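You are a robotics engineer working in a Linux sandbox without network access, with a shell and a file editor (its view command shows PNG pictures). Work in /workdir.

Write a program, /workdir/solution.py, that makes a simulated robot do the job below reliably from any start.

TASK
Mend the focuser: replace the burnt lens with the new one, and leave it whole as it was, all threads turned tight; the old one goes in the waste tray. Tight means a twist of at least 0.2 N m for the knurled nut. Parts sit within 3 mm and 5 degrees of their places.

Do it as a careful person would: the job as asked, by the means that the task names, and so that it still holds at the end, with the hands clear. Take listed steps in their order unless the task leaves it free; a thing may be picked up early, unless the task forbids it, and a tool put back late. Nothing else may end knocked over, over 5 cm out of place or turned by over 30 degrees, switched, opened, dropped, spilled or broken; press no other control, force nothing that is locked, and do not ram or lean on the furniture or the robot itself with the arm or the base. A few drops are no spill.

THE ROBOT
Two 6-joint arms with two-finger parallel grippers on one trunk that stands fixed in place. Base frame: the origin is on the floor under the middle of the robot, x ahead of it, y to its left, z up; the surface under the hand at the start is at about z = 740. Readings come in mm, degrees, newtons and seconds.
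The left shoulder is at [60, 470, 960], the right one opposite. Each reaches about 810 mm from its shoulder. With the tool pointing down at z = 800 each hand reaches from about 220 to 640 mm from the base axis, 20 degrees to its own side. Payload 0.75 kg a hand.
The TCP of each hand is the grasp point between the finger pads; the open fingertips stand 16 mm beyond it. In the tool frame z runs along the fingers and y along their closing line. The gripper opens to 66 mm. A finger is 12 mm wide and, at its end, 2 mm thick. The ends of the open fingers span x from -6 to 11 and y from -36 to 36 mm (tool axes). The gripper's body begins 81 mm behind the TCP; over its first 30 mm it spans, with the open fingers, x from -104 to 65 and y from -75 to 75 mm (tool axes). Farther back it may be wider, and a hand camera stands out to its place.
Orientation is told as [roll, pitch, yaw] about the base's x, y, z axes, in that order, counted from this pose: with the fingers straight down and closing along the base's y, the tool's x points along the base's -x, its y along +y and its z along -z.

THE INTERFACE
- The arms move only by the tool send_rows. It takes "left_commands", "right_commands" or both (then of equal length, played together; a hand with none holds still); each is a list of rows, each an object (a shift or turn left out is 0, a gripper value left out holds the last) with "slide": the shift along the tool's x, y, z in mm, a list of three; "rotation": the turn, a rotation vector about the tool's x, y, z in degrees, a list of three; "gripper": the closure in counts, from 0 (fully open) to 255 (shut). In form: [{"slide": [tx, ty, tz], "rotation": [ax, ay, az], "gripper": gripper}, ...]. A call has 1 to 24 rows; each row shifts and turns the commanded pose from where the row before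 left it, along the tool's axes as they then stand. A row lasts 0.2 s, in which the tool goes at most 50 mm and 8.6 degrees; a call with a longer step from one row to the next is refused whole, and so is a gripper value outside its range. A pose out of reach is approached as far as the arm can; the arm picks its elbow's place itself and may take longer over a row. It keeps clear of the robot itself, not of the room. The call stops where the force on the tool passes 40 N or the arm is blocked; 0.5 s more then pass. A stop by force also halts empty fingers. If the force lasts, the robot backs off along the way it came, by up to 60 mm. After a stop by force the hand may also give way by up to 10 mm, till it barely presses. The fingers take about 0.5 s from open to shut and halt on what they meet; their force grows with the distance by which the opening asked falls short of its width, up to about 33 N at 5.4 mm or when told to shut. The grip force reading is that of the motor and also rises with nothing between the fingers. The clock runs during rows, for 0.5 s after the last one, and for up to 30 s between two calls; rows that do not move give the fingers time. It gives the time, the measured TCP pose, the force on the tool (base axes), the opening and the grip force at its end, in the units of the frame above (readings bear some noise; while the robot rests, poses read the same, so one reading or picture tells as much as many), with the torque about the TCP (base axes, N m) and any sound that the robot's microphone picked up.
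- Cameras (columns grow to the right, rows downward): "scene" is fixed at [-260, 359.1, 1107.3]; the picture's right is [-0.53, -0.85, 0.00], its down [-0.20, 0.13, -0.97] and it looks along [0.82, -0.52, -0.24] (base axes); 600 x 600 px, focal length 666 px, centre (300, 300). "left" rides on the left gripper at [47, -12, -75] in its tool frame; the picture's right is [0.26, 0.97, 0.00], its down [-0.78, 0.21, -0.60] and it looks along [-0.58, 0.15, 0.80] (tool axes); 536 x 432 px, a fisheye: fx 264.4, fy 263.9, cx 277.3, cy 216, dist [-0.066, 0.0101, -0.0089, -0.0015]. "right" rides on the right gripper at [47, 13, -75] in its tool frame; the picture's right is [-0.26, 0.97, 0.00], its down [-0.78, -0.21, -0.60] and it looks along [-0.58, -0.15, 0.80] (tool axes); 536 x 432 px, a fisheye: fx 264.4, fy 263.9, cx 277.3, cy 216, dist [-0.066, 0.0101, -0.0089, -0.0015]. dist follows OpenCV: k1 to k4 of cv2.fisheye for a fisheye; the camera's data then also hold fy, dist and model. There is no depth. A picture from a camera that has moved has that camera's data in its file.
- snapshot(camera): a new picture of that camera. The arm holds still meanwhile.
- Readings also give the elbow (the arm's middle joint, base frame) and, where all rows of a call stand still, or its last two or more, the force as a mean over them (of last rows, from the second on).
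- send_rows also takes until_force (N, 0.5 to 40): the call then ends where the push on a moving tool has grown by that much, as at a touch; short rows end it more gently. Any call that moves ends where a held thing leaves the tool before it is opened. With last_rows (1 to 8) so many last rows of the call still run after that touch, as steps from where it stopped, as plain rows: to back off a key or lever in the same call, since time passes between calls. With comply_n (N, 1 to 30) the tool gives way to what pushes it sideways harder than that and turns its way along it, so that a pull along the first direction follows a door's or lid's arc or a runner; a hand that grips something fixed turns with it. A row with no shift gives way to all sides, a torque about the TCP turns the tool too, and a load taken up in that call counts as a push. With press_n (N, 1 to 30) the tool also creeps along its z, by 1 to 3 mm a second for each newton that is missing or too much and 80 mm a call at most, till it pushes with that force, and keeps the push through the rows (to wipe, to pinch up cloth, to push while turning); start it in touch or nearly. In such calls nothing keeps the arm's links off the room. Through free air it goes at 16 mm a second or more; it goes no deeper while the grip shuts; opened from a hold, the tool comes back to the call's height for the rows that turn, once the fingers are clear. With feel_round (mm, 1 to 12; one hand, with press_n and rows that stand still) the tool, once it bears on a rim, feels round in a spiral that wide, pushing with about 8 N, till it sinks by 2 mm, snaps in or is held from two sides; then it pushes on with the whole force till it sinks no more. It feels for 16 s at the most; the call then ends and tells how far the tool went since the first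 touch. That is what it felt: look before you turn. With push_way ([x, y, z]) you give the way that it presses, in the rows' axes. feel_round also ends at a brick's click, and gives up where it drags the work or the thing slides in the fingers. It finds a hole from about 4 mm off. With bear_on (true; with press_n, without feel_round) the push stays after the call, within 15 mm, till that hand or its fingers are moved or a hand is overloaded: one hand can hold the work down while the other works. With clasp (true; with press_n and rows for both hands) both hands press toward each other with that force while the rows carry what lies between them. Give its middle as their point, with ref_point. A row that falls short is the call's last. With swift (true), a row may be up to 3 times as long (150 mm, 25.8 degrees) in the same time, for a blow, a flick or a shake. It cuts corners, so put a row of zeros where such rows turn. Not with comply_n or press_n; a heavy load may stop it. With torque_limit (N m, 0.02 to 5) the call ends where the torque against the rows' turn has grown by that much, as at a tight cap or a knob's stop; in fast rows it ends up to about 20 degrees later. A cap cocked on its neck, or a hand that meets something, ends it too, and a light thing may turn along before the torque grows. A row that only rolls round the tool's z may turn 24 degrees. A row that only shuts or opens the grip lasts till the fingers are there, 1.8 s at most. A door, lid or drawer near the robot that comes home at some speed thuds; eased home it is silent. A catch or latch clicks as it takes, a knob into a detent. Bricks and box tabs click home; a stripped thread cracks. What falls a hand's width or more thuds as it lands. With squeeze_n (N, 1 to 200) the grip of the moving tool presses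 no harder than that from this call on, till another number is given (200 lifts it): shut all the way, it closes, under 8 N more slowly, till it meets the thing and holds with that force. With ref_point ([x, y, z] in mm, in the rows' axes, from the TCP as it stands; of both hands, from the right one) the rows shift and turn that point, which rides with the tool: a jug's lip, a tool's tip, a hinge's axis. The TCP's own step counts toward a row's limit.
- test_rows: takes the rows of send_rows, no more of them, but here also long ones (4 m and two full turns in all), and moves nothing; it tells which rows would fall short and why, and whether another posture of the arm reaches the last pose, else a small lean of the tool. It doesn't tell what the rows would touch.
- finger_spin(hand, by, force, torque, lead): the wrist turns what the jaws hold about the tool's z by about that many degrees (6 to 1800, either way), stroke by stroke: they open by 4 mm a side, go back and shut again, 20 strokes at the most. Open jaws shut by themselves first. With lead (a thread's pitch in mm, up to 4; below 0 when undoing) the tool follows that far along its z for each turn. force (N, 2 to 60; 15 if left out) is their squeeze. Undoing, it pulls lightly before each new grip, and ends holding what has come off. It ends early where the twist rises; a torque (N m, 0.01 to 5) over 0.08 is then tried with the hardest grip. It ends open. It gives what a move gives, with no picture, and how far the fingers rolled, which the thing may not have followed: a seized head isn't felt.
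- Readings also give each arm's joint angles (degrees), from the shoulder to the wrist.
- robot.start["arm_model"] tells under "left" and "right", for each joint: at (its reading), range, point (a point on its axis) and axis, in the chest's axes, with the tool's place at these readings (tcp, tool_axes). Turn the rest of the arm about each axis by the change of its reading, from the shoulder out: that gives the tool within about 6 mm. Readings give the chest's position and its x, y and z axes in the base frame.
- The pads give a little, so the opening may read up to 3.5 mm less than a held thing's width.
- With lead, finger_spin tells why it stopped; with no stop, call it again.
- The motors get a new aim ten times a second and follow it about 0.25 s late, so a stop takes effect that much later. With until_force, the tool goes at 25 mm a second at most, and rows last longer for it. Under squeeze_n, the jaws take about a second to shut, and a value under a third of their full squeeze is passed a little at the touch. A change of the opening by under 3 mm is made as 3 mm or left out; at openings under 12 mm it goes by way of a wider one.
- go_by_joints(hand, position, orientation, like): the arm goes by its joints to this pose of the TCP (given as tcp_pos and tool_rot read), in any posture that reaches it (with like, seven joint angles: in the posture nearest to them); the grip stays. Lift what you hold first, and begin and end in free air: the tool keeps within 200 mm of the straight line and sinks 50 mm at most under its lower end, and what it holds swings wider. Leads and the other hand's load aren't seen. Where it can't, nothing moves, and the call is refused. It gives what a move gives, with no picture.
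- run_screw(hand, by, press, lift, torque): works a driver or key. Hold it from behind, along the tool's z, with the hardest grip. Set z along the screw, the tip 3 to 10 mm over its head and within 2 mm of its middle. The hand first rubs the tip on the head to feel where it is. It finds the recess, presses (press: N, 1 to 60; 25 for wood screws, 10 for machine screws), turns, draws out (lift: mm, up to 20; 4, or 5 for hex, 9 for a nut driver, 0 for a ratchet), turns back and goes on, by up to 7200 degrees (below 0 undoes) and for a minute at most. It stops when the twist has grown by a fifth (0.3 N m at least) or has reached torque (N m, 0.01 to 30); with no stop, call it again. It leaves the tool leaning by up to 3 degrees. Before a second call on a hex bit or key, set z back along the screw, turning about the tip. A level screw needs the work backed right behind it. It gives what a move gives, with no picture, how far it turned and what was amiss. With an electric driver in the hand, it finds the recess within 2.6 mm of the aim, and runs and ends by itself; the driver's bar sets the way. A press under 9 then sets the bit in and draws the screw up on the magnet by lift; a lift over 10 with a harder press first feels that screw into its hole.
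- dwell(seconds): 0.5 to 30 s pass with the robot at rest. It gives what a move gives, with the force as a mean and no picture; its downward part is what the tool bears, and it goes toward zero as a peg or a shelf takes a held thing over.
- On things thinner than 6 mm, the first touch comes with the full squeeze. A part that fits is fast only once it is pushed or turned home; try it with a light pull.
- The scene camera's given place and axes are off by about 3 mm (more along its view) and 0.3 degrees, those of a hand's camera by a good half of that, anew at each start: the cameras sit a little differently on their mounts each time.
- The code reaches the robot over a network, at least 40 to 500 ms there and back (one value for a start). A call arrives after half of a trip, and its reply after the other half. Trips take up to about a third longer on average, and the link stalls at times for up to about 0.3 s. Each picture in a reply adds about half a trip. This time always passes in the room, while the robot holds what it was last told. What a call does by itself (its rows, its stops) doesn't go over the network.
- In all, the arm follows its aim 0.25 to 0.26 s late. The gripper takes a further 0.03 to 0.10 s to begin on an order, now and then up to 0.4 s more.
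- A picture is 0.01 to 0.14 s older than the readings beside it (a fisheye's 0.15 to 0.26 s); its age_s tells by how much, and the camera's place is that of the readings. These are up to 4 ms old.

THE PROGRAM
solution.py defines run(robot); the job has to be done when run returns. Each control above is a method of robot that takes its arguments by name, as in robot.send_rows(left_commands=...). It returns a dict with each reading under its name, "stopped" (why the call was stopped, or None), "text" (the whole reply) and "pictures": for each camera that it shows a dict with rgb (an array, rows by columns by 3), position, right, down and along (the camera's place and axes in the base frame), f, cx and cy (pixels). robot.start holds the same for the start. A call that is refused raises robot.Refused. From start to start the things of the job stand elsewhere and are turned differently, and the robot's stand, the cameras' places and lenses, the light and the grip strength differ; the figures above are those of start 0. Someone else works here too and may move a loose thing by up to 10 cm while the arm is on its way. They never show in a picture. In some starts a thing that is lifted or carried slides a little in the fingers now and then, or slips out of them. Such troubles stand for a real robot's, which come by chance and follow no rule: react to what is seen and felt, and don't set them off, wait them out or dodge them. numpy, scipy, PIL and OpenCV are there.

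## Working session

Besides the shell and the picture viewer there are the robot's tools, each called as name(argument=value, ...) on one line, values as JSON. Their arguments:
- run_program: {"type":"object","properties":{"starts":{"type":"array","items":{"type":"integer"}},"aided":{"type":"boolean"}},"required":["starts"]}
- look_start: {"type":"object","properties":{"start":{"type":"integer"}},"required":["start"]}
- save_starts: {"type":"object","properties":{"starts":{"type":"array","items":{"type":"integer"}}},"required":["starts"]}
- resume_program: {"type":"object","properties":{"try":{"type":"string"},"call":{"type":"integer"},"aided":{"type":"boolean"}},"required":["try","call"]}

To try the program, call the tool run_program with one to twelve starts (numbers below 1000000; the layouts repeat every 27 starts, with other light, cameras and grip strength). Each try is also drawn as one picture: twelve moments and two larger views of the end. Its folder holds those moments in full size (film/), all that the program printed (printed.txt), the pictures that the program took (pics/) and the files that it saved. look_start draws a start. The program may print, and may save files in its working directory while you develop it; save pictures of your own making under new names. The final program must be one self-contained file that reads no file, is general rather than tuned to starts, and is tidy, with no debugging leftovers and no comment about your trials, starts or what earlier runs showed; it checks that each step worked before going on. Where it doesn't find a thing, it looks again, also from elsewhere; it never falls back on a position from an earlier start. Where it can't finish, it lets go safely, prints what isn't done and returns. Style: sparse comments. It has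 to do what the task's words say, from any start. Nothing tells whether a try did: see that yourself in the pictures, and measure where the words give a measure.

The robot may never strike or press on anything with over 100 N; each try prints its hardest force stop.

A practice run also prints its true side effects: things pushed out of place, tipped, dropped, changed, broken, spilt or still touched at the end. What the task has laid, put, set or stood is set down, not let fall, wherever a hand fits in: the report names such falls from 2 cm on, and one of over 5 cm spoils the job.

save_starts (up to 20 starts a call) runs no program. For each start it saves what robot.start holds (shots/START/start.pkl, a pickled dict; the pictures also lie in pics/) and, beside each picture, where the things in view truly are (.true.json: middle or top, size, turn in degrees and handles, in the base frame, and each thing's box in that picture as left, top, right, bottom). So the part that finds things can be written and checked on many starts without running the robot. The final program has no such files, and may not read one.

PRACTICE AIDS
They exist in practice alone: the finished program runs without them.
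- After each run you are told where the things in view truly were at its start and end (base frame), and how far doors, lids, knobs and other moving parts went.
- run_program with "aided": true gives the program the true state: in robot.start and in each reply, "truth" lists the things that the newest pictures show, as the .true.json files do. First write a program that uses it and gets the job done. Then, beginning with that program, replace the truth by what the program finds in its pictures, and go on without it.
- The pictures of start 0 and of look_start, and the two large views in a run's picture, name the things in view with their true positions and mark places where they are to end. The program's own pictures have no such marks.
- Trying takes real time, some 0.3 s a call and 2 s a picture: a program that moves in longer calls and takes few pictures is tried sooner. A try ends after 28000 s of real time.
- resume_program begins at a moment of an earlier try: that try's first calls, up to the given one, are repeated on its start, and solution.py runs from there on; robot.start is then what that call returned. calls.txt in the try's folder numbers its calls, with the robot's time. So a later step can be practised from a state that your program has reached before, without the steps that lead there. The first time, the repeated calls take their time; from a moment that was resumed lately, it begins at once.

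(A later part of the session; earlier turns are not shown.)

```bash
cd /workdir; cat > tools/m.py <<'E'
import sys,cv2,numpy as np
# usage: m.py out cols scale gamma files...
out,cols,sc,g=sys.argv[1],int(sys.argv[2]),float(sys.argv[3]),float(sys.argv[4])
ims=[]
for f in sys.argv[5:]:
    im=cv2.imread(f); im=cv2.resize(im,None,fx=sc,fy=sc,interpolation=cv2.INTER_CUBIC if sc>1 else cv2.INTER_AREA)
    im=(255*(im/255.)**g).astype(np.uint8)
    cv2.putText(im,f.split('/')[-1][:-4],(5,18),0,0.6,(0,255,255),2); ims.append(im)
h=max(i.shape[0] for i in ims); w=max(i.shape[1] for i in ims)
ims=[cv2.copyMakeBorder(i,0,h-i.shape[0],0,w-i.shape[1],0) for i in ims]
while len(ims)%cols: ims.append(np.zeros_like(ims[0]))
cv2.imwrite(out,np.vstack([np.hstack(ims[i:i+cols]) for i in range(0,len(ims),cols)]))
E
cd runs/004_start4/pics; python3 /workdir/tools/m.py /workdir/tmp/a.png 3 1.15 0.8 003_right.png 006_right.png 008_right.png 010_right.png 013_right.png 061_right.png
```

```text
(no output)
```

View /workdir/tmp/a.png

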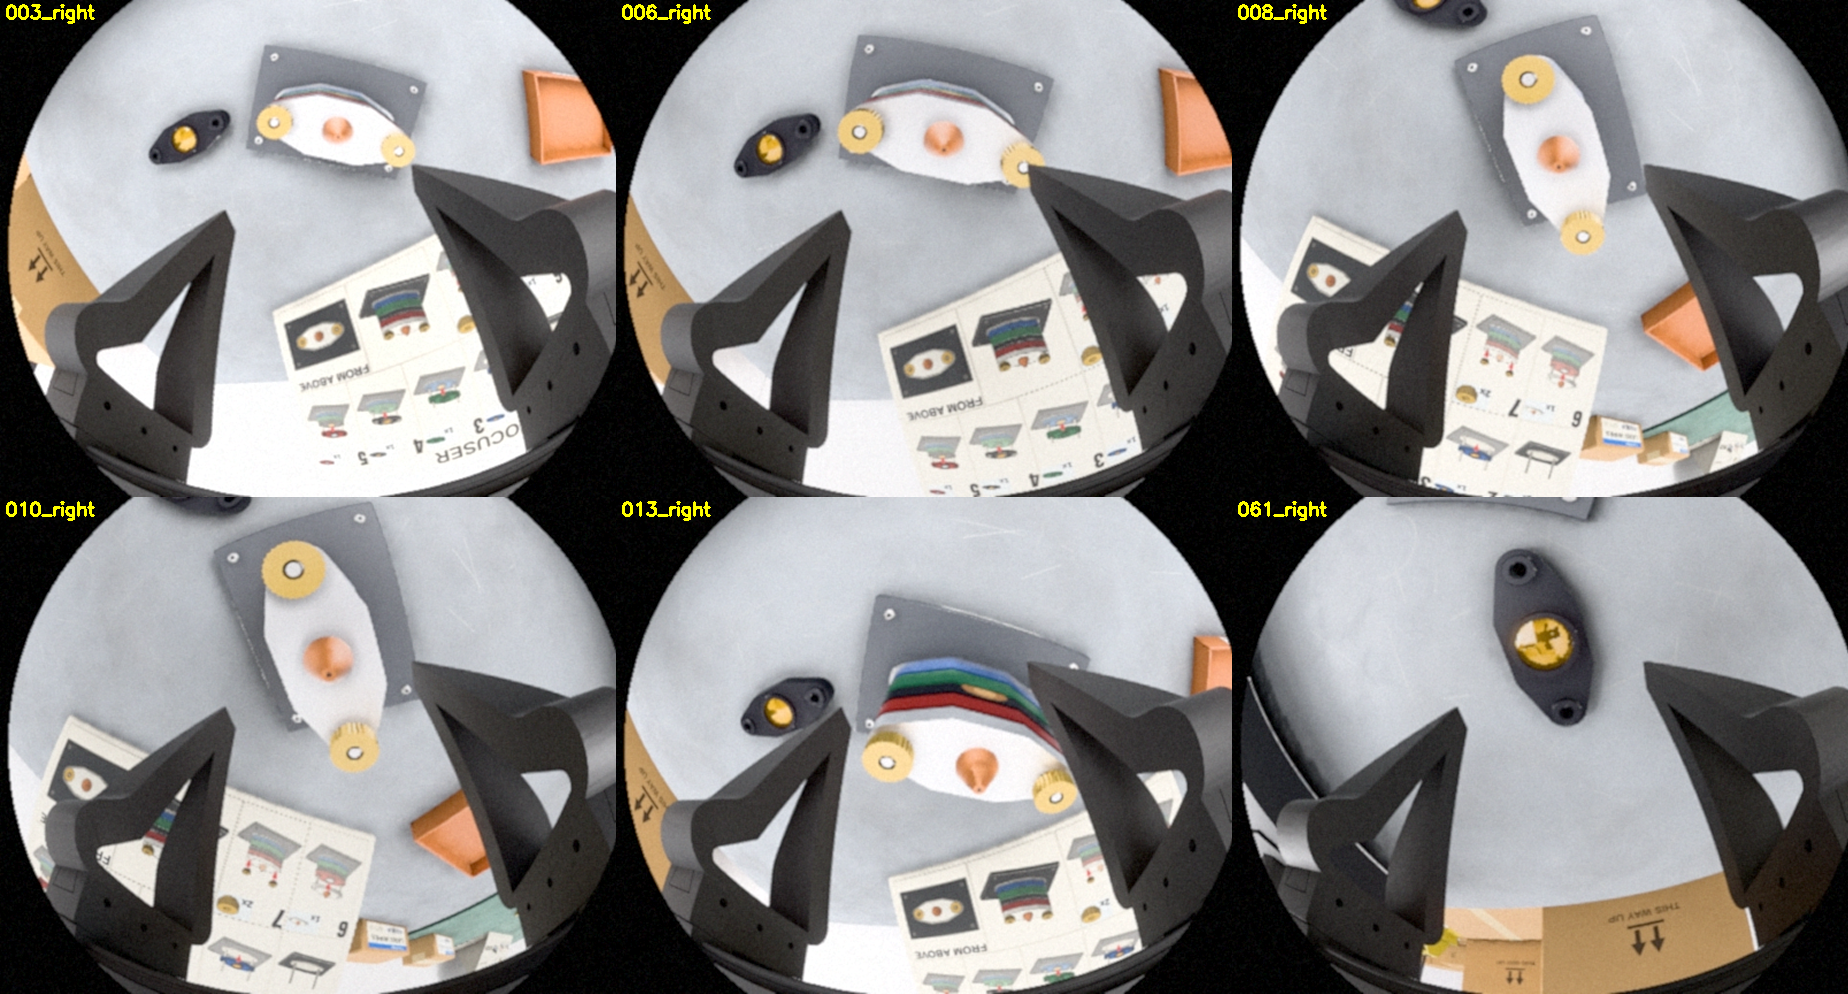

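```bash
cd /workdir/runs/004_start4/pics; python3 - <<'E'
import cv2,numpy as np
a=cv2.imread('063_right.png'); b=cv2.imread('010_right.png')[0:260,170:400]; c=cv2.imread('061_right.png')[30:210,200:340]
g=lambda im,s,gm:(255*(cv2.resize(im,None,fx=s,fy=s,interpolation=cv2.INTER_CUBIC)/255.)**gm).astype(np.uint8)
ims=[g(a,1,1),g(b,3,1.3),g(c,4.33,0.6)]
ims=[cv2.copyMakeBorder(i,0,780-i.shape[0],0,0,0) for i in ims]
cv2.imwrite('/workdir/tmp/a.png',np.hstack(ims))
E
cat 061_right.json 063_right.json
```

```text
{"position": [451.9, -276.4, 913.0], "right": [0.9768, -0.2143, 0.0096], "down": [-0.1788, -0.7888, 0.588], "along": [-0.1184, -0.5761, -0.8087], "f": 264.4, "cx": 277.3, "cy": 216.0, "fy": 263.9, "dist": [-0.066, 0.0101, -0.0089, -0.0015], "model": "fisheye", "age_s": 0.225}{"position": [450.9, -276.6, 872.4], "right": [0.9765, -0.2153, 0.0087], "down": [-0.179, -0.7882, 0.5889], "along": [-0.1199, -0.5765, -0.8082], "f": 264.4, "cx": 277.3, "cy": 216.0, "fy": 263.9, "dist": [-0.066, 0.0101, -0.0089, -0.0015], "model": "fisheye", "age_s": 0.246}
```

View /workdir/tmp/a.png

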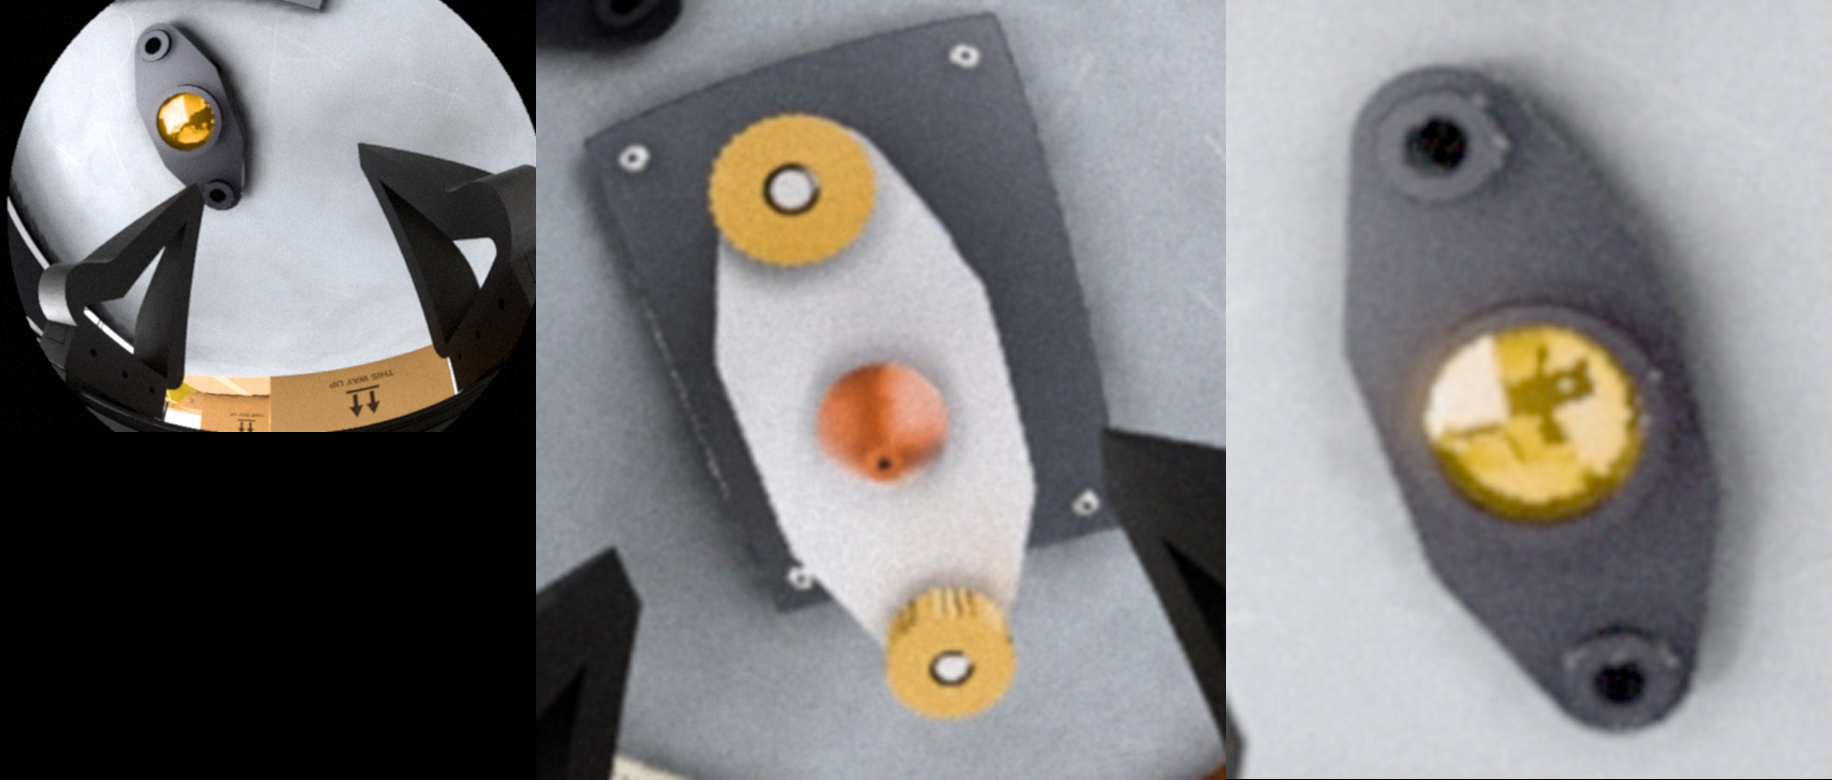

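```bash
cd /workdir; cat > tools/reach.py <<'E'
import json,numpy as np
for s in range(27):
    T={}
    for c in ('scene','left','right'):
        for t in json.load(open(f'shots/{s}/pics/000_{c}.true.json'))['things']:
            if 'centre' in t: T.setdefault(t['name'],{})[tuple(t['centre'])]=t
    R=np.array([60,-470]);L=np.array([60,470])
    d=lambda n,S:[int(np.hypot(*(np.array(k[:2])-S))) for k in T.get(n,{})]
    st=list(T['service stand'].values())[0]; le=list(T['lens'].values())[0]
    a=np.radians(st['yaw']); rel=np.array([[np.cos(a),np.sin(a)],[-np.sin(a),np.cos(a)]])@(np.array(le['centre'][:2])-st['centre'][:2])
    rad=np.degrees(np.arctan2(le['centre'][1]+470,le['centre'][0]-60))
    print(s,'stand R',d('service stand',R),d('knurled nut',R),'L',d('service stand',L),d('knurled nut',L),'lens R',d('lens',R),'ax-rad',int((le['yaw']-rad+90)%180-90),'tray R',d('waste tray',R),'L',d('waste tray',L),'lens rel',rel.round(),(le['yaw']-st['yaw']+90)%180-90,'tilts',st['tilt'],le['tilt'])
E
python3 tools/reach.py
cat > solution.py <<'E'
import numpy as np, os, pickle, sys
from scipy.spatial.transform import Rotation as Rot
R0=np.diag([-1.,1,-1])
def rot(rpy): return Rot.from_euler('xyz',rpy,degrees=True).as_matrix()@R0
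log=[]
class Arm:
    def __init__(s,robot,side):
        s.r=robot; s.side=side; s.take(robot.start); s.cp=s.p.copy(); s.cR=s.R.copy()
    def take(s,d):
        s.d=d; s.p=np.array(d[s.side+'_tcp_pos']); s.R=rot(d[s.side+'_tool_rot'])
    def go(s,p,R,step=30,**kw):
        p=np.array(p,float)
        rv=Rot.from_matrix(s.cR.T@R).as_rotvec()
        n=int(max(1,np.ceil(np.linalg.norm(p-s.cp)/step),np.ceil(np.degrees(np.linalg.norm(rv))/8)))
        rows=[];dp=(p-s.cp)/n
        for i in range(n):
            rows.append(dict(slide=list(map(float,s.cR.T@dp)),rotation=list(map(float,np.degrees(rv/n)))))
            s.cR=s.cR@Rot.from_rotvec(rv/n).as_matrix()
        s.cp=p
        for i in range(0,n,24):
            d=s.r.send_rows(**{s.side+'_commands':rows[i:i+24]},**kw); s.take(d)
        log.append(('go',s.side,s.cp.copy(),s.cR.copy(),d))
        return d
def run(robot):
    import time
    T={t['name']:t for t in robot.start['truth']}
    c=np.array(T['nozzle plate']['centre']); yaw=T['nozzle plate']['yaw']
    a=Arm(robot,'right'); l=Arm(robot,'left')
    log.append(('start',robot.start))
    d=l.go([400,350,900],rot([0,0,0]))
    def snap(side='right'):
        robot.dwell(seconds=0.5)
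        d=robot.snapshot(camera=side); log.append(('pic',side,d)); return d
    rng=np.random.default_rng(1)
    y=(yaw+90)%180-90
    t0=time.time()
    a.go([c[0],c[1],950],rot([0,0,y]))
    for i in range(24):
        yy=y+[0,-45,-90,-135,-90,-45,0,45][i//3]
        R=rot([0,0,yy])@Rot.from_rotvec(np.radians(rng.uniform(-6,6,3))).as_matrix()
        p=c*[1,1,0]+[0,0,rng.uniform(900,950)]+R[:,0]*rng.uniform(-10,60)+R[:,1]*rng.uniform(-30,30)
        a.go(p,R); snap()
    a.go([c[0],c[1],900],rot([0,0,y])); snap()
    for i in range(16):
        a.go(a.cp+rng.normal(0,1,3)*[4,4,4],rot([0,0,y])); snap()
    print(time.time()-t0)
    a.go([330,-420,920],rot([0,0,0])); a.go([330,-420,800],rot([0,0,0]))
    l.go([400,380,800],rot([0,0,0]))
    for g in (0,64,128,192,255,0):
        d=robot.send_rows(right_commands=[dict(gripper=g)]*3,left_commands=[dict(gripper=g)]*3); print(g,d['right_width'],d['left_width'],d['right_gripper_force']); snap(); snap('left')
    a.go([420,-250,950],rot([0,0,0]))
    for i in range(60):
        s=rng.choice([1,3,10])
        a.go(np.array([420,-250,950])+rng.normal(0,1,3)*s,rot(rng.normal(0,1,3)*s/4))
    print(time.time()-t0)
    pickle.dump(log,open('log.pkl','wb'))
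E
```

```text
0 stand R [518] [541, 505] L [861] [820, 897] lens R [454] ax-rad -60 tray R [583] L [573] lens rel [ 77. -39.] 46.0 tilts 5 10
1 stand R [512] [500, 515] L [860] [811, 903] lens R [551] ax-rad -85 tray R [536] L [638] lens rel [74. 22.] -13.0 tilts 8 0
2 stand R [566] [575, 560] L [667] [621, 712] lens R [584] ax-rad -88 tray R [820] L [578] lens rel [410. -67.] -31.0 tilts 0 0
3 stand R [546] [526, 580] L [744] [703, 777] lens R [511] ax-rad -86 tray R [779] L [621] lens rel [ 49. -90.] -43.0 tilts 8 0
4 stand R [514] [557, 471] L [748] [728, 770] lens R [404] ax-rad 71 tray R [790] L [535] lens rel [161.  59.] 32.0 tilts 0 0
5 stand R [596] [617, 583] L [765] [724, 806] lens R [540] ax-rad 34 tray R [943] L [519] lens rel [ 56. -40.] -37.0 tilts 3 8
6 stand R [569] [614, 524] L [775] [769, 784] lens R [470] ax-rad 76 tray R [790] L [535] lens rel [157. 126.] 45.0 tilts 0 0
7 stand R [496] [482, 513] L [803] [759, 846] lens R [593] ax-rad 89 tray R [790] L [535] lens rel [153.  32.] -33.0 tilts 0 0
8 stand R [661] [684, 640] L [581] [538, 624] lens R [674] ax-rad 82 tray R [874] L [488] lens rel [252.  89.] -2.0 tilts 0 0
9 stand R [587] [634, 542] L [654] [653, 659] lens R [489] ax-rad 35 tray R [803] L [516] lens rel [100. -12.] 42.0 tilts 0 5
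10 stand R [471] [517, 425] L [852] [856, 851] lens R [317] ax-rad 39 tray R [750] L [564] lens rel [177. 105.] 17.0 tilts 0 0
11 stand R [562] [546, 582] L [728] [688, 770] lens R [635] ax-rad -79 tray R [820] L [578] lens rel [ 280. -131.] -42.0 tilts 0 0
12 stand R [441] [429, 458] L [707] [670, 744] lens R [579] ax-rad 87 tray R [748] L [634] lens rel [237.  20.] -43.0 tilts 0 0
13 stand R [569] [610, 531] L [734] [711, 759] lens R [456] ax-rad 57 tray R [745] L [500] lens rel [ 79. -92.] 32.0 tilts 0 0
14 stand R [590] [625, 555] L [687] [655, 720] lens R [502] ax-rad 55 tray R [890] L [600] lens rel [236.  71.] -10.0 tilts 0 0
15 stand R [472] [488, 459] L [873] [831, 915] lens R [520] ax-rad -88 tray R [701] L [684] lens rel [68. 65.] 11.0 tilts 0 6
16 stand R [517] [493, 544] L [682] [651, 714] lens R [595] ax-rad 82 tray R [744] L [581] lens rel [91. 30.] -46.0 tilts 0 3
17 stand R [539] [514, 566] L [797] [758, 836] lens R [614] ax-rad 84 tray R [790] L [535] lens rel [86. 29.] -45.0 tilts 0 5
18 stand R [602] [610, 597] L [573] [528, 619] lens R [554] ax-rad 83 tray R [874] L [488] lens rel [ 414. -141.] -42.0 tilts 0 0
19 stand R [567] [587, 550] L [671] [627, 715] lens R [626] ax-rad -80 tray R [790] L [535] lens rel [329. 101.] 0.0 tilts 0 0
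20 stand R [438] [423, 457] L [750] [711, 789] lens R [563] ax-rad -88 tray R [790] L [535] lens rel [243. -15.] -44.0 tilts 0 0
21 stand R [531] [544, 528] L [846] [804, 891] lens R [467] ax-rad 54 tray R [635] L [659] lens rel [ 53. -57.] -30.0 tilts 3 6
22 stand R [537] [570, 507] L [690] [653, 729] lens R [483] ax-rad -82 tray R [874] L [488] lens rel [198.  62.] 28.0 tilts 0 0
23 stand R [468] [482, 458] L [809] [765, 855] lens R [527] ax-rad 87 tray R [790] L [535] lens rel [205.  67.] -12.0 tilts 0 0
24 stand R [561] [571, 555] L [542] [498, 586] lens R [580] ax-rad -83 tray R [832] L [510] lens rel [433. -81.] -29.0 tilts 0 0
25 stand R [494] [508, 479] L [684] [637, 729] lens R [512] ax-rad 69 tray R [745] L [504] lens rel [67. 35.] -11.0 tilts 3 6
26 stand R [496] [480, 517] L [636] [605, 669] lens R [546] ax-rad 87 tray R [781] L [519] lens rel [137. -25.] -41.0 tilts 0 0
```

run_program(starts=[4,20], aided=true)

```text
start 4: the program ran to its end; ended at 180 s after 219 calls; force stops 0; side effects: none; picture: runs/005_start4/film.png
truly, at the start (base frame, mm): service stand middle [468.0, -157.0, 797.0], turned -120.0 degrees; collimator middle [468.0, -157.0, 766.0], turned -120.0 degrees; spacer block middle [468.0, -157.0, 785.0], turned -120.0 degrees; lens middle [438.0, -326.0, 748.0], turned -88.0 degrees; cover glass middle [468.0, -157.0, 820.0], turned -120.0 degrees; nozzle plate middle [468.0, -157.0, 843.0], turned -120.0 degrees; knurled nut middle [491.0, -117.0, 847.0], turned -120.0 degrees; knurled nut middle [445.0, -197.0, 847.0], turned -120.0 degrees; burnt lens middle [468.0, -157.0, 804.0], turned -120.0 degrees; waste tray top [510.0, 180.0, 744.0], turned -90.0 degrees; cylinder barrel middle [245.0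, 240.0, 765.0], turned -81.0 degrees; waste tray middle [510.0, 180.0, 755.0], turned -90.0 degrees
truly, at the end (base frame, mm): service stand middle [468.0, -157.0, 797.0], turned -120.0 degrees; collimator middle [468.0, -157.0, 766.0], turned -120.0 degrees; spacer block middle [468.0, -157.0, 785.0], turned -120.0 degrees; lens middle [438.0, -326.0, 748.0], turned -88.0 degrees; cover glass middle [468.0, -157.0, 820.0], turned -120.0 degrees; nozzle plate middle [468.0, -157.0, 843.0], turned -120.0 degrees; knurled nut middle [491.0, -117.0, 847.0], turned -120.0 degrees; knurled nut middle [445.0, -197.0, 847.0], turned -120.0 degrees; burnt lens middle [468.0, -157.0, 804.0], turned -120.0 degrees; waste tray top [510.0, 180.0, 744.0], turned -90.0 degrees; waste tray middle [510.0, 180.0, 755.0], turned -90.0 degrees; leaflet middle [766.0, -104.0, 873.0], turned -73.0 degrees
99.26520037651062
0 66.0 66.0 0.2
64 49.0 49.0 0.0
128 33.0 33.0 0.1
192 15.9 15.9 0.1
255 0.0 0.0 25.8
0 66.0 65.9 0.0
160.50251388549805

start 20: the program ran to its end; ended at 214 s after 219 calls; force stops 0; side effects: none; picture: runs/005_start20/film.png
truly, at the start (base frame, mm): service stand middle [403.0, -197.0, 797.0], turned -30.0 degrees; collimator middle [403.0, -197.0, 766.0], turned -30.0 degrees; spacer block middle [403.0, -197.0, 785.0], turned -30.0 degrees; lens middle [606.0, -332.0, 748.0], turned -74.0 degrees; cover glass middle [403.0, -197.0, 820.0], turned -30.0 degrees; nozzle plate middle [403.0, -197.0, 843.0], turned -30.0 degrees; knurled nut middle [363.0, -174.0, 847.0], turned -30.0 degrees; knurled nut middle [443.0, -220.0, 847.0], turned -30.0 degrees; burnt lens middle [403.0, -197.0, 804.0], turned -30.0 degrees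; waste tray top [510.0, 180.0, 744.0], turned -90.0 degrees; cylinder barrel middle [245.0, 240.0, 765.0], turned -81.0 degrees; waste tray middle [510.0, 180.0, 755.0], turned -90.0 degrees
truly, at the end (base frame, mm): service stand middle [403.0, -197.0, 797.0], turned -30.0 degrees; collimator middle [403.0, -197.0, 766.0], turned -30.0 degrees; spacer block middle [403.0, -197.0, 785.0], turned -30.0 degrees; lens middle [606.0, -332.0, 748.0], turned -74.0 degrees; cover glass middle [403.0, -197.0, 820.0], turned -30.0 degrees; nozzle plate middle [403.0, -197.0, 843.0], turned -30.0 degrees; knurled nut middle [363.0, -174.0, 847.0], turned -30.0 degrees; knurled nut middle [443.0, -220.0, 847.0], turned -30.0 degrees; burnt lens middle [403.0, -197.0, 804.0], turned -30.0 degrees; waste tray top [510.0, 180.0, 744.0], turned -90.0 degrees; cylinder barrel middle [245.0, 240.0, 765.0], turned -81.0 degrees; waste tray middle [510.0, 180.0, 755.0], turned -90.0 degrees
109.76636147499084
0 65.9 65.9 0.1
64 49.1 49.1 0.0
128 33.1 33.1 0.0
192 16.0 16.0 0.1
255 0.0 0.0 26.1
0 65.9 65.9 0.0
178.24158453941345
```

```bash
cd /workdir; mkdir -p dev; cat > dev/kin.py <<'E'
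import numpy as np
from scipy.spatial.transform import Rotation as Rot
R0=np.diag([-1.,1,-1])
def rot(rpy): return Rot.from_euler('xyz',rpy,degrees=True).as_matrix()@R0
def expm(v): return Rot.from_rotvec(v).as_matrix()
def logm(R): return Rot.from_matrix(R).as_rotvec()
J6=[0,1,3,4,5,6]
class Kin:
    def __init__(s,start,side):
        m=start['arm_model'][side]
        s.at=np.array(m['at'])[J6]; s.pt=np.array(m['point'])[J6]+[0,0,960]; s.ax=np.array(m['axis'])[J6]
        s.ax/=np.linalg.norm(s.ax,axis=1)[:,None]
        s.tcp=np.array(m['tcp'])+[0,0,960]; u,_,v=np.linalg.svd(np.array(m['tool_axes']).T); s.R=u@v
    def fk(s,q,jac=False):
        R=np.eye(3);t=np.zeros(3);P=[];A=[]
        for i in range(6):
            P.append(R@s.pt[i]+t);A.append(R@s.ax[i])
            Ri=expm(s.ax[i]*np.radians(q[i]-s.at[i]))
            t=t+R@(s.pt[i]-Ri@s.pt[i]);R=R@Ri
        p=R@s.tcp+t;R=R@s.R
        if not jac: return p,R
        A=np.array(A);J=np.vstack([np.cross(A,p-np.array(P)).T,A.T])*np.pi/180
        return p,R,J
    def ik(s,p,R,q):
        q=np.array(q,float)
        for _ in range(30):
            pp,RR,J=s.fk(q,True)
            e=np.r_[p-pp,logm(R@RR.T)]
            dq=np.linalg.solve(J,e); q+=dq*min(1,20/max(abs(dq).max(),1e-9))
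            if abs(dq).max()<1e-4: break
        return q
E
cat > tools/j.py <<'E'
import sys;sys.path.insert(0,'dev')
from kin import *
import pickle
np.set_printoptions(precision=2,suppress=True,linewidth=200)
for run in sys.argv[1:]:
    log=pickle.load(open(f'runs/{run}/log.pkl','rb'))
    K=Kin(log[0][1],'right'); prev=None; rows=[]
    for e in log:
        if e[0]=='go' and e[1]=='right':
            d=e[4]; q=np.array(d['right_joint angles'])[J6]
            p,R=K.fk(q)
            qm=K.ik(np.array(d['right_tcp_pos']),rot(d['right_tool_rot']),q)
            qc=K.ik(e[2],e[3],q)
            if prev is not None: rows.append(np.r_[qm-prev,qc-qm,qm-q,qm])
            prev=qm
    rows=np.array(rows)
    print('ik-q',rows[:,12:18].mean(0),rows[:,12:18].std(0))
    import cv2
    W=300;img=np.full((W,6*W,3),255,np.uint8)
    for j in range(6):
        cv2.line(img,(j*W,W//2),(j*W+W,W//2),(200,200,200));cv2.line(img,(j*W+W//2,0),(j*W+W//2,W),(200,200,200));cv2.line(img,(j*W,0),(j*W,W),(0,0,0))
        for k,r in enumerate(rows):
            x=np.arcsinh(r[j]*3)*25;y=r[6+j]*60
            cv2.circle(img,(int(j*W+W/2+np.clip(x,-148,148)),int(W/2-y)),2,(0,0,255) if k>43 else (255,0,0),-1)
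        m=rows[:,j]>0.3;n=rows[:,j]<-0.3
        print(j,'pos',rows[m,6+j].mean().round(2),rows[m,6+j].std().round(2),'neg',rows[n,6+j].mean().round(2),rows[n,6+j].std().round(2))
    cv2.imwrite(f'tmp/j_{run}.png',img)
E
python3 tools/j.py 005_start4 005_start20; python3 tools/m.py tmp/a.png 1 1 1 tmp/j_005_start4.png tmp/j_005_start20.png
```

```text
ik-q [-0.01 -0.   -0.    0.    0.01 -0.01] [0.04 0.04 0.06 0.04 0.05 0.05]
0 pos 0.13 0.12 neg -0.23 0.15
1 pos 0.65 0.47 neg -1.72 0.35
2 pos 0.54 0.32 neg -0.66 0.26
3 pos 0.25 0.18 neg -0.21 0.19
4 pos 0.25 0.24 neg -0.41 0.29
5 pos 0.32 0.18 neg -0.18 0.23
ik-q [-0.01 -0.01 -0.    0.    0.01 -0.  ] [0.04 0.04 0.05 0.05 0.05 0.06]
0 pos 3.93 2.13 neg 4.13 2.56
1 pos 2.75 9.12 neg 4.78 4.39
2 pos -6.9 8.27 neg -6.21 7.16
3 pos -2.47 2.21 neg -1.49 1.7
4 pos 7.4 3.64 neg 7.25 4.35
5 pos 32.82 12.66 neg 34.29 11.98
```

View /workdir/tmp/a.png

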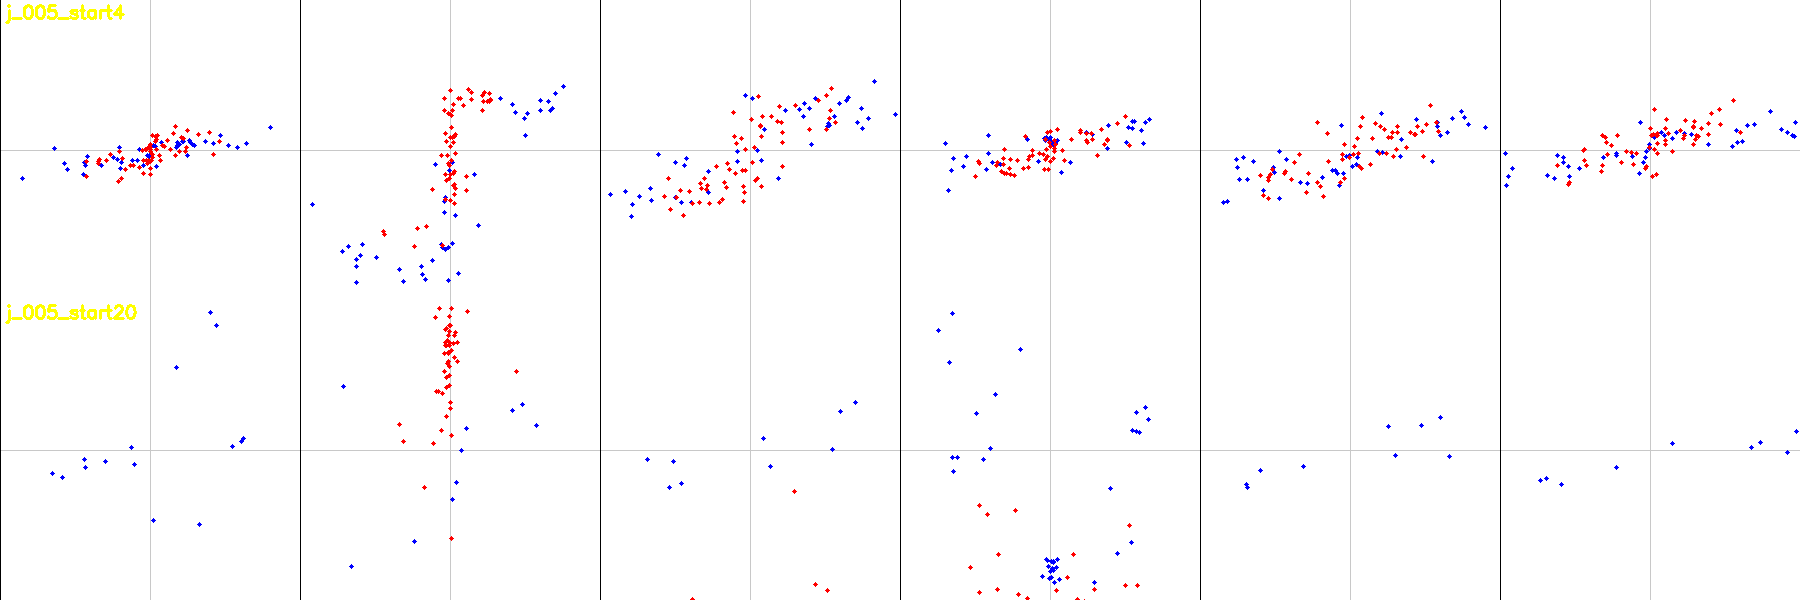

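```bash
cd /workdir; python3 - <<'E'
import pickle,numpy as np
log=pickle.load(open('runs/005_start20/log.pkl','rb'))
base=set(log[0][1].keys())
n=0
for i,e in enumerate(log):
    if e[0]=='go':
        d=e[4]
        ex=[l for l in d['text'].split('\n') if l.split(':')[0] not in base]
        if i<45: print(i,e[2].round(0),d['right_tcp_pos'],d['right_tool_rot'],d['right_joint angles'][-1],d['stopped'],[x for x in ex if 'allow' not in x])
print(log[3][2]['truth'][:2])
E
```

```text
1 [400. 350. 900.] [327.1, -261.0, 1118.6] [-0.2, 0.4, 0.0] 38.0 None []
2 [ 403. -197.  950.] [399.6, -198.9, 954.1] [-0.3, 0.2, -29.8] 68.3 None []
3 [ 390. -196.  949.] [392.0, -194.4, 952.0] [0.7, 4.7, -26.0] 62.4 None []
5 [ 367. -173.  900.] [367.8, -174.4, 906.1] [-3.5, -1.1, -30.7] 76.2 None []
7 [ 401. -202.  922.] [396.6, -203.0, 909.6] [0.1, 4.1, -27.7] 62.8 None []
9 [ 426. -168.  915.] [425.7, -168.2, 917.2] [3.7, -2.6, -77.9] 120.4 None []
11 [ 430. -189.  911.] [428.3, -187.4, 913.6] [-4.8, 2.4, -75.5] 110.0 None []
13 [ 420. -159.  936.] [418.5, -160.2, 932.9] [-0.5, -4.4, -76.6] 119.6 None []
15 [ 439. -177.  905.] [437.5, -174.9, 901.7] [5.3, -0.4, -119.3] 161.2 None []
17 [ 430. -184.  924.] [428.5, -185.0, 918.6] [-1.0, -3.8, -123.7] 161.6 None []
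19 [ 420. -204.  941.] [420.8, -203.1, 929.6] [3.4, 2.3, -122.5] 161.0 None []
21 [ 453. -186.  939.] [429.2, -198.6, 943.0] [3.1, 1.3, -136.7] 175.1 None ['right hand out of reach, approached as far as the arm can: row 3 (row 3: joint 6 at its end (1 is at the shoulder); short by 4.0 mm and 5.0 degrees)']
23 [ 447. -173.  930.] [421.3, -191.4, 938.8] [2.7, 0.7, -135.0] 174.5 None []
25 [ 403. -196.  948.] [394.7, -232.7, 935.6] [2.4, 6.1, -136.1] 173.1 None []
27 [ 444. -178.  899.] [421.0, -195.3, 902.3] [-0.5, 3.5, -88.9] 123.3 None []
29 [ 412. -151.  917.] [380.8, -190.1, 905.2] [-1.3, 8.0, -89.5] 123.3 None []
31 [ 403. -177.  907.] [385.1, -215.0, 907.1] [0.1, -0.1, -91.6] 129.7 None []
33 [ 396. -190.  900.] [386.7, -227.8, 887.0] [2.2, -3.2, -41.9] 81.3 None []
35 [ 389. -164.  937.] [364.8, -215.3, 925.3] [9.3, 1.8, -41.3] 77.5 None []
37 [ 380. -173.  919.] [360.3, -225.1, 916.7] [1.9, 2.2, -45.9] 82.7 None []
39 [ 403. -179.  902.] [385.7, -218.4, 901.0] [-1.8, -6.9, 4.4] 39.1 None []
41 [ 370. -182.  918.] [360.6, -236.3, 904.2] [0.9, -7.6, 3.9] 38.3 None []
43 [ 381. -192.  920.] [373.4, -241.1, 916.9] [3.5, -0.4, -0.1] 33.4 None []Traceback (most recent call last):
  File "<stdin>", line 10, in <module>
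IndexError: only integers, slices (`:`), ellipsis (`...`), numpy.newaxis (`None`) and integer or boolean arrays are valid indices
```

```bash
cd /workdir; ls runs/005_start4/pics/*right.png | tr '\n' ' ' | sed 's#runs/005_start4/pics/##g'; cd runs/005_start4/pics; python3 /workdir/tools/m.py /workdir/tmp/a.png 6 0.55 0.8 $(ls *right.png | sed -n 2,25p)
```

```text
000_right.png 006_right.png 009_right.png 013_right.png 016_right.png 020_right.png 023_right.png 027_right.png 030_right.png 033_right.png 037_right.png 040_right.png 044_right.png 047_right.png 051_right.png 054_right.png 058_right.png 061_right.png 064_right.png 068_right.png 071_right.png 075_right.png 078_right.png 082_right.png 085_right.png 089_right.png 092_right.png 095_right.png 099_right.png 102_right.png 105_right.png 109_right.png 112_right.png 115_right.png 119_right.png 122_right.png 125_right.png 129_right.png 132_right.png 135_right.png 139_right.png 142_right.png 149_right.png 155_right.png 160_right.png 166_right.png 172_right.png 177_right.png 
```

View /workdir/tmp/a.png

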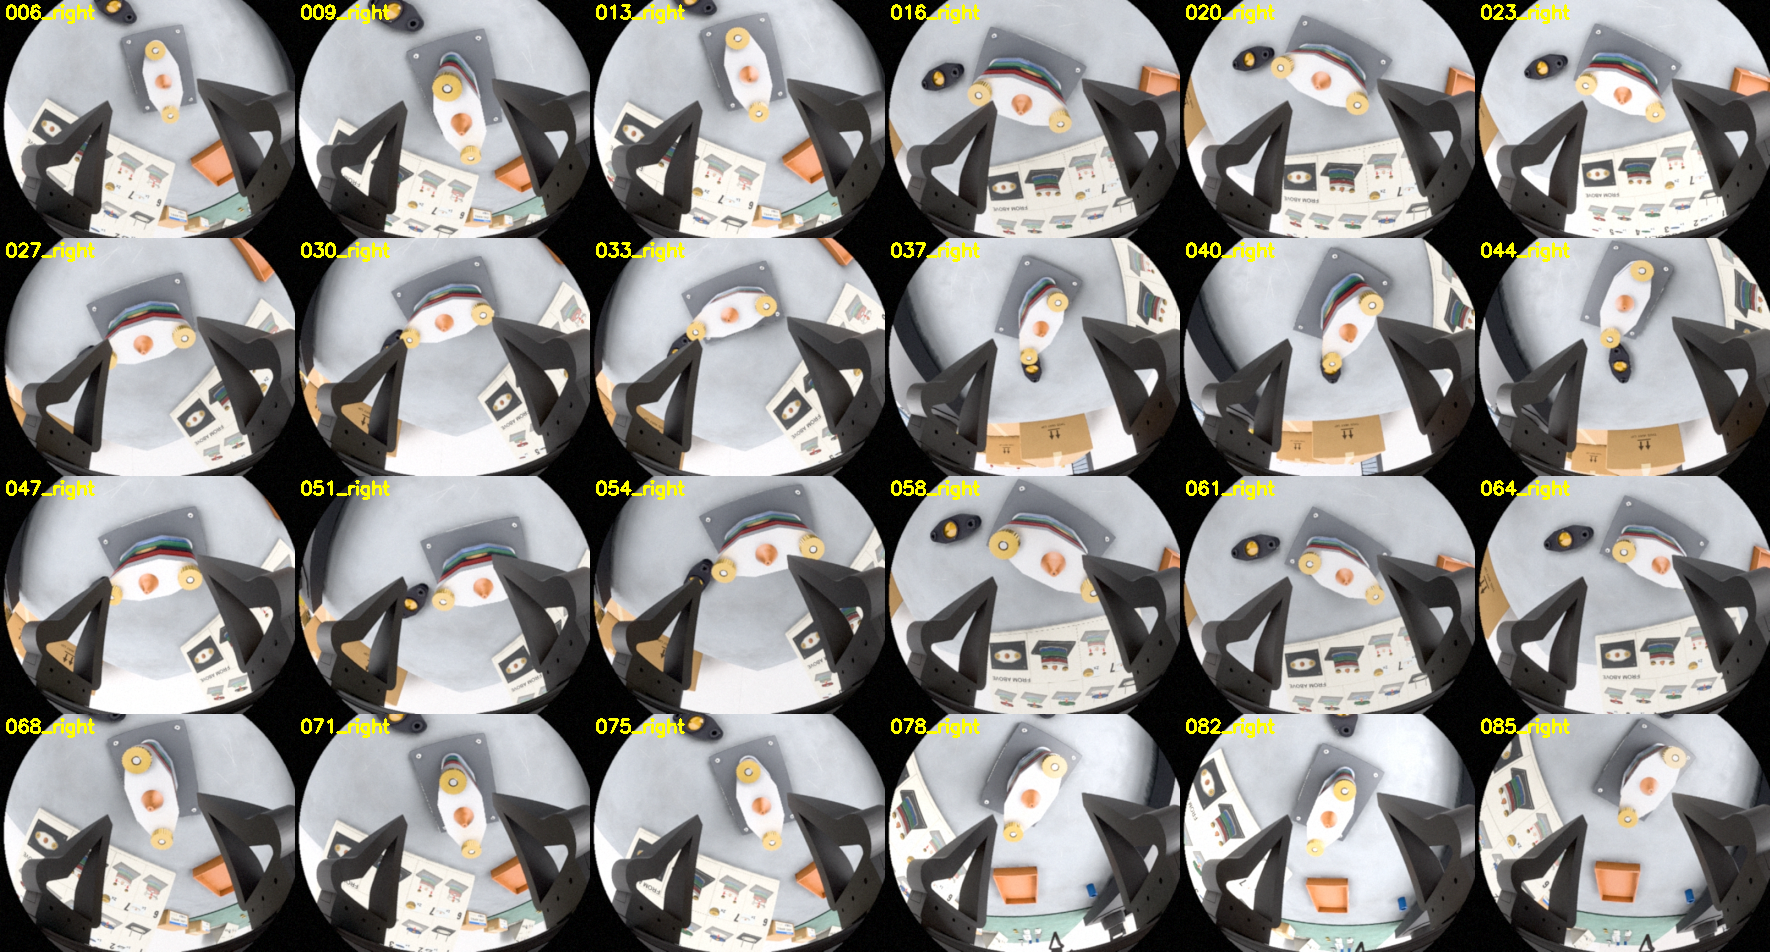

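```bash
cd /workdir/runs/005_start4/pics; python3 - <<'E'
import cv2,numpy as np
g=lambda im,s,gm:(255*(cv2.resize(im,None,fx=s,fy=s,interpolation=cv2.INTER_CUBIC)/255.)**gm).astype(np.uint8)
top=np.hstack([g(cv2.imread(f'{n}_right.png'),1.1,0.55) for n in (149,160,172)])
a=g(cv2.imread('149_right.png')[110:270,130:450],3,0.5)
b=g(cv2.imread('016_right.png')[40:250,130:400],3,0.9)
a=cv2.copyMakeBorder(a,0,b.shape[0]-a.shape[0],0,0,0)
bot=np.hstack([a,b]); w=max(top.shape[1],bot.shape[1])
cv2.imwrite('/workdir/tmp/a.png',np.vstack([cv2.copyMakeBorder(i,0,0,0,w-i.shape[1],0) for i in (top,bot)]))
E
```

```text
(no output)
```

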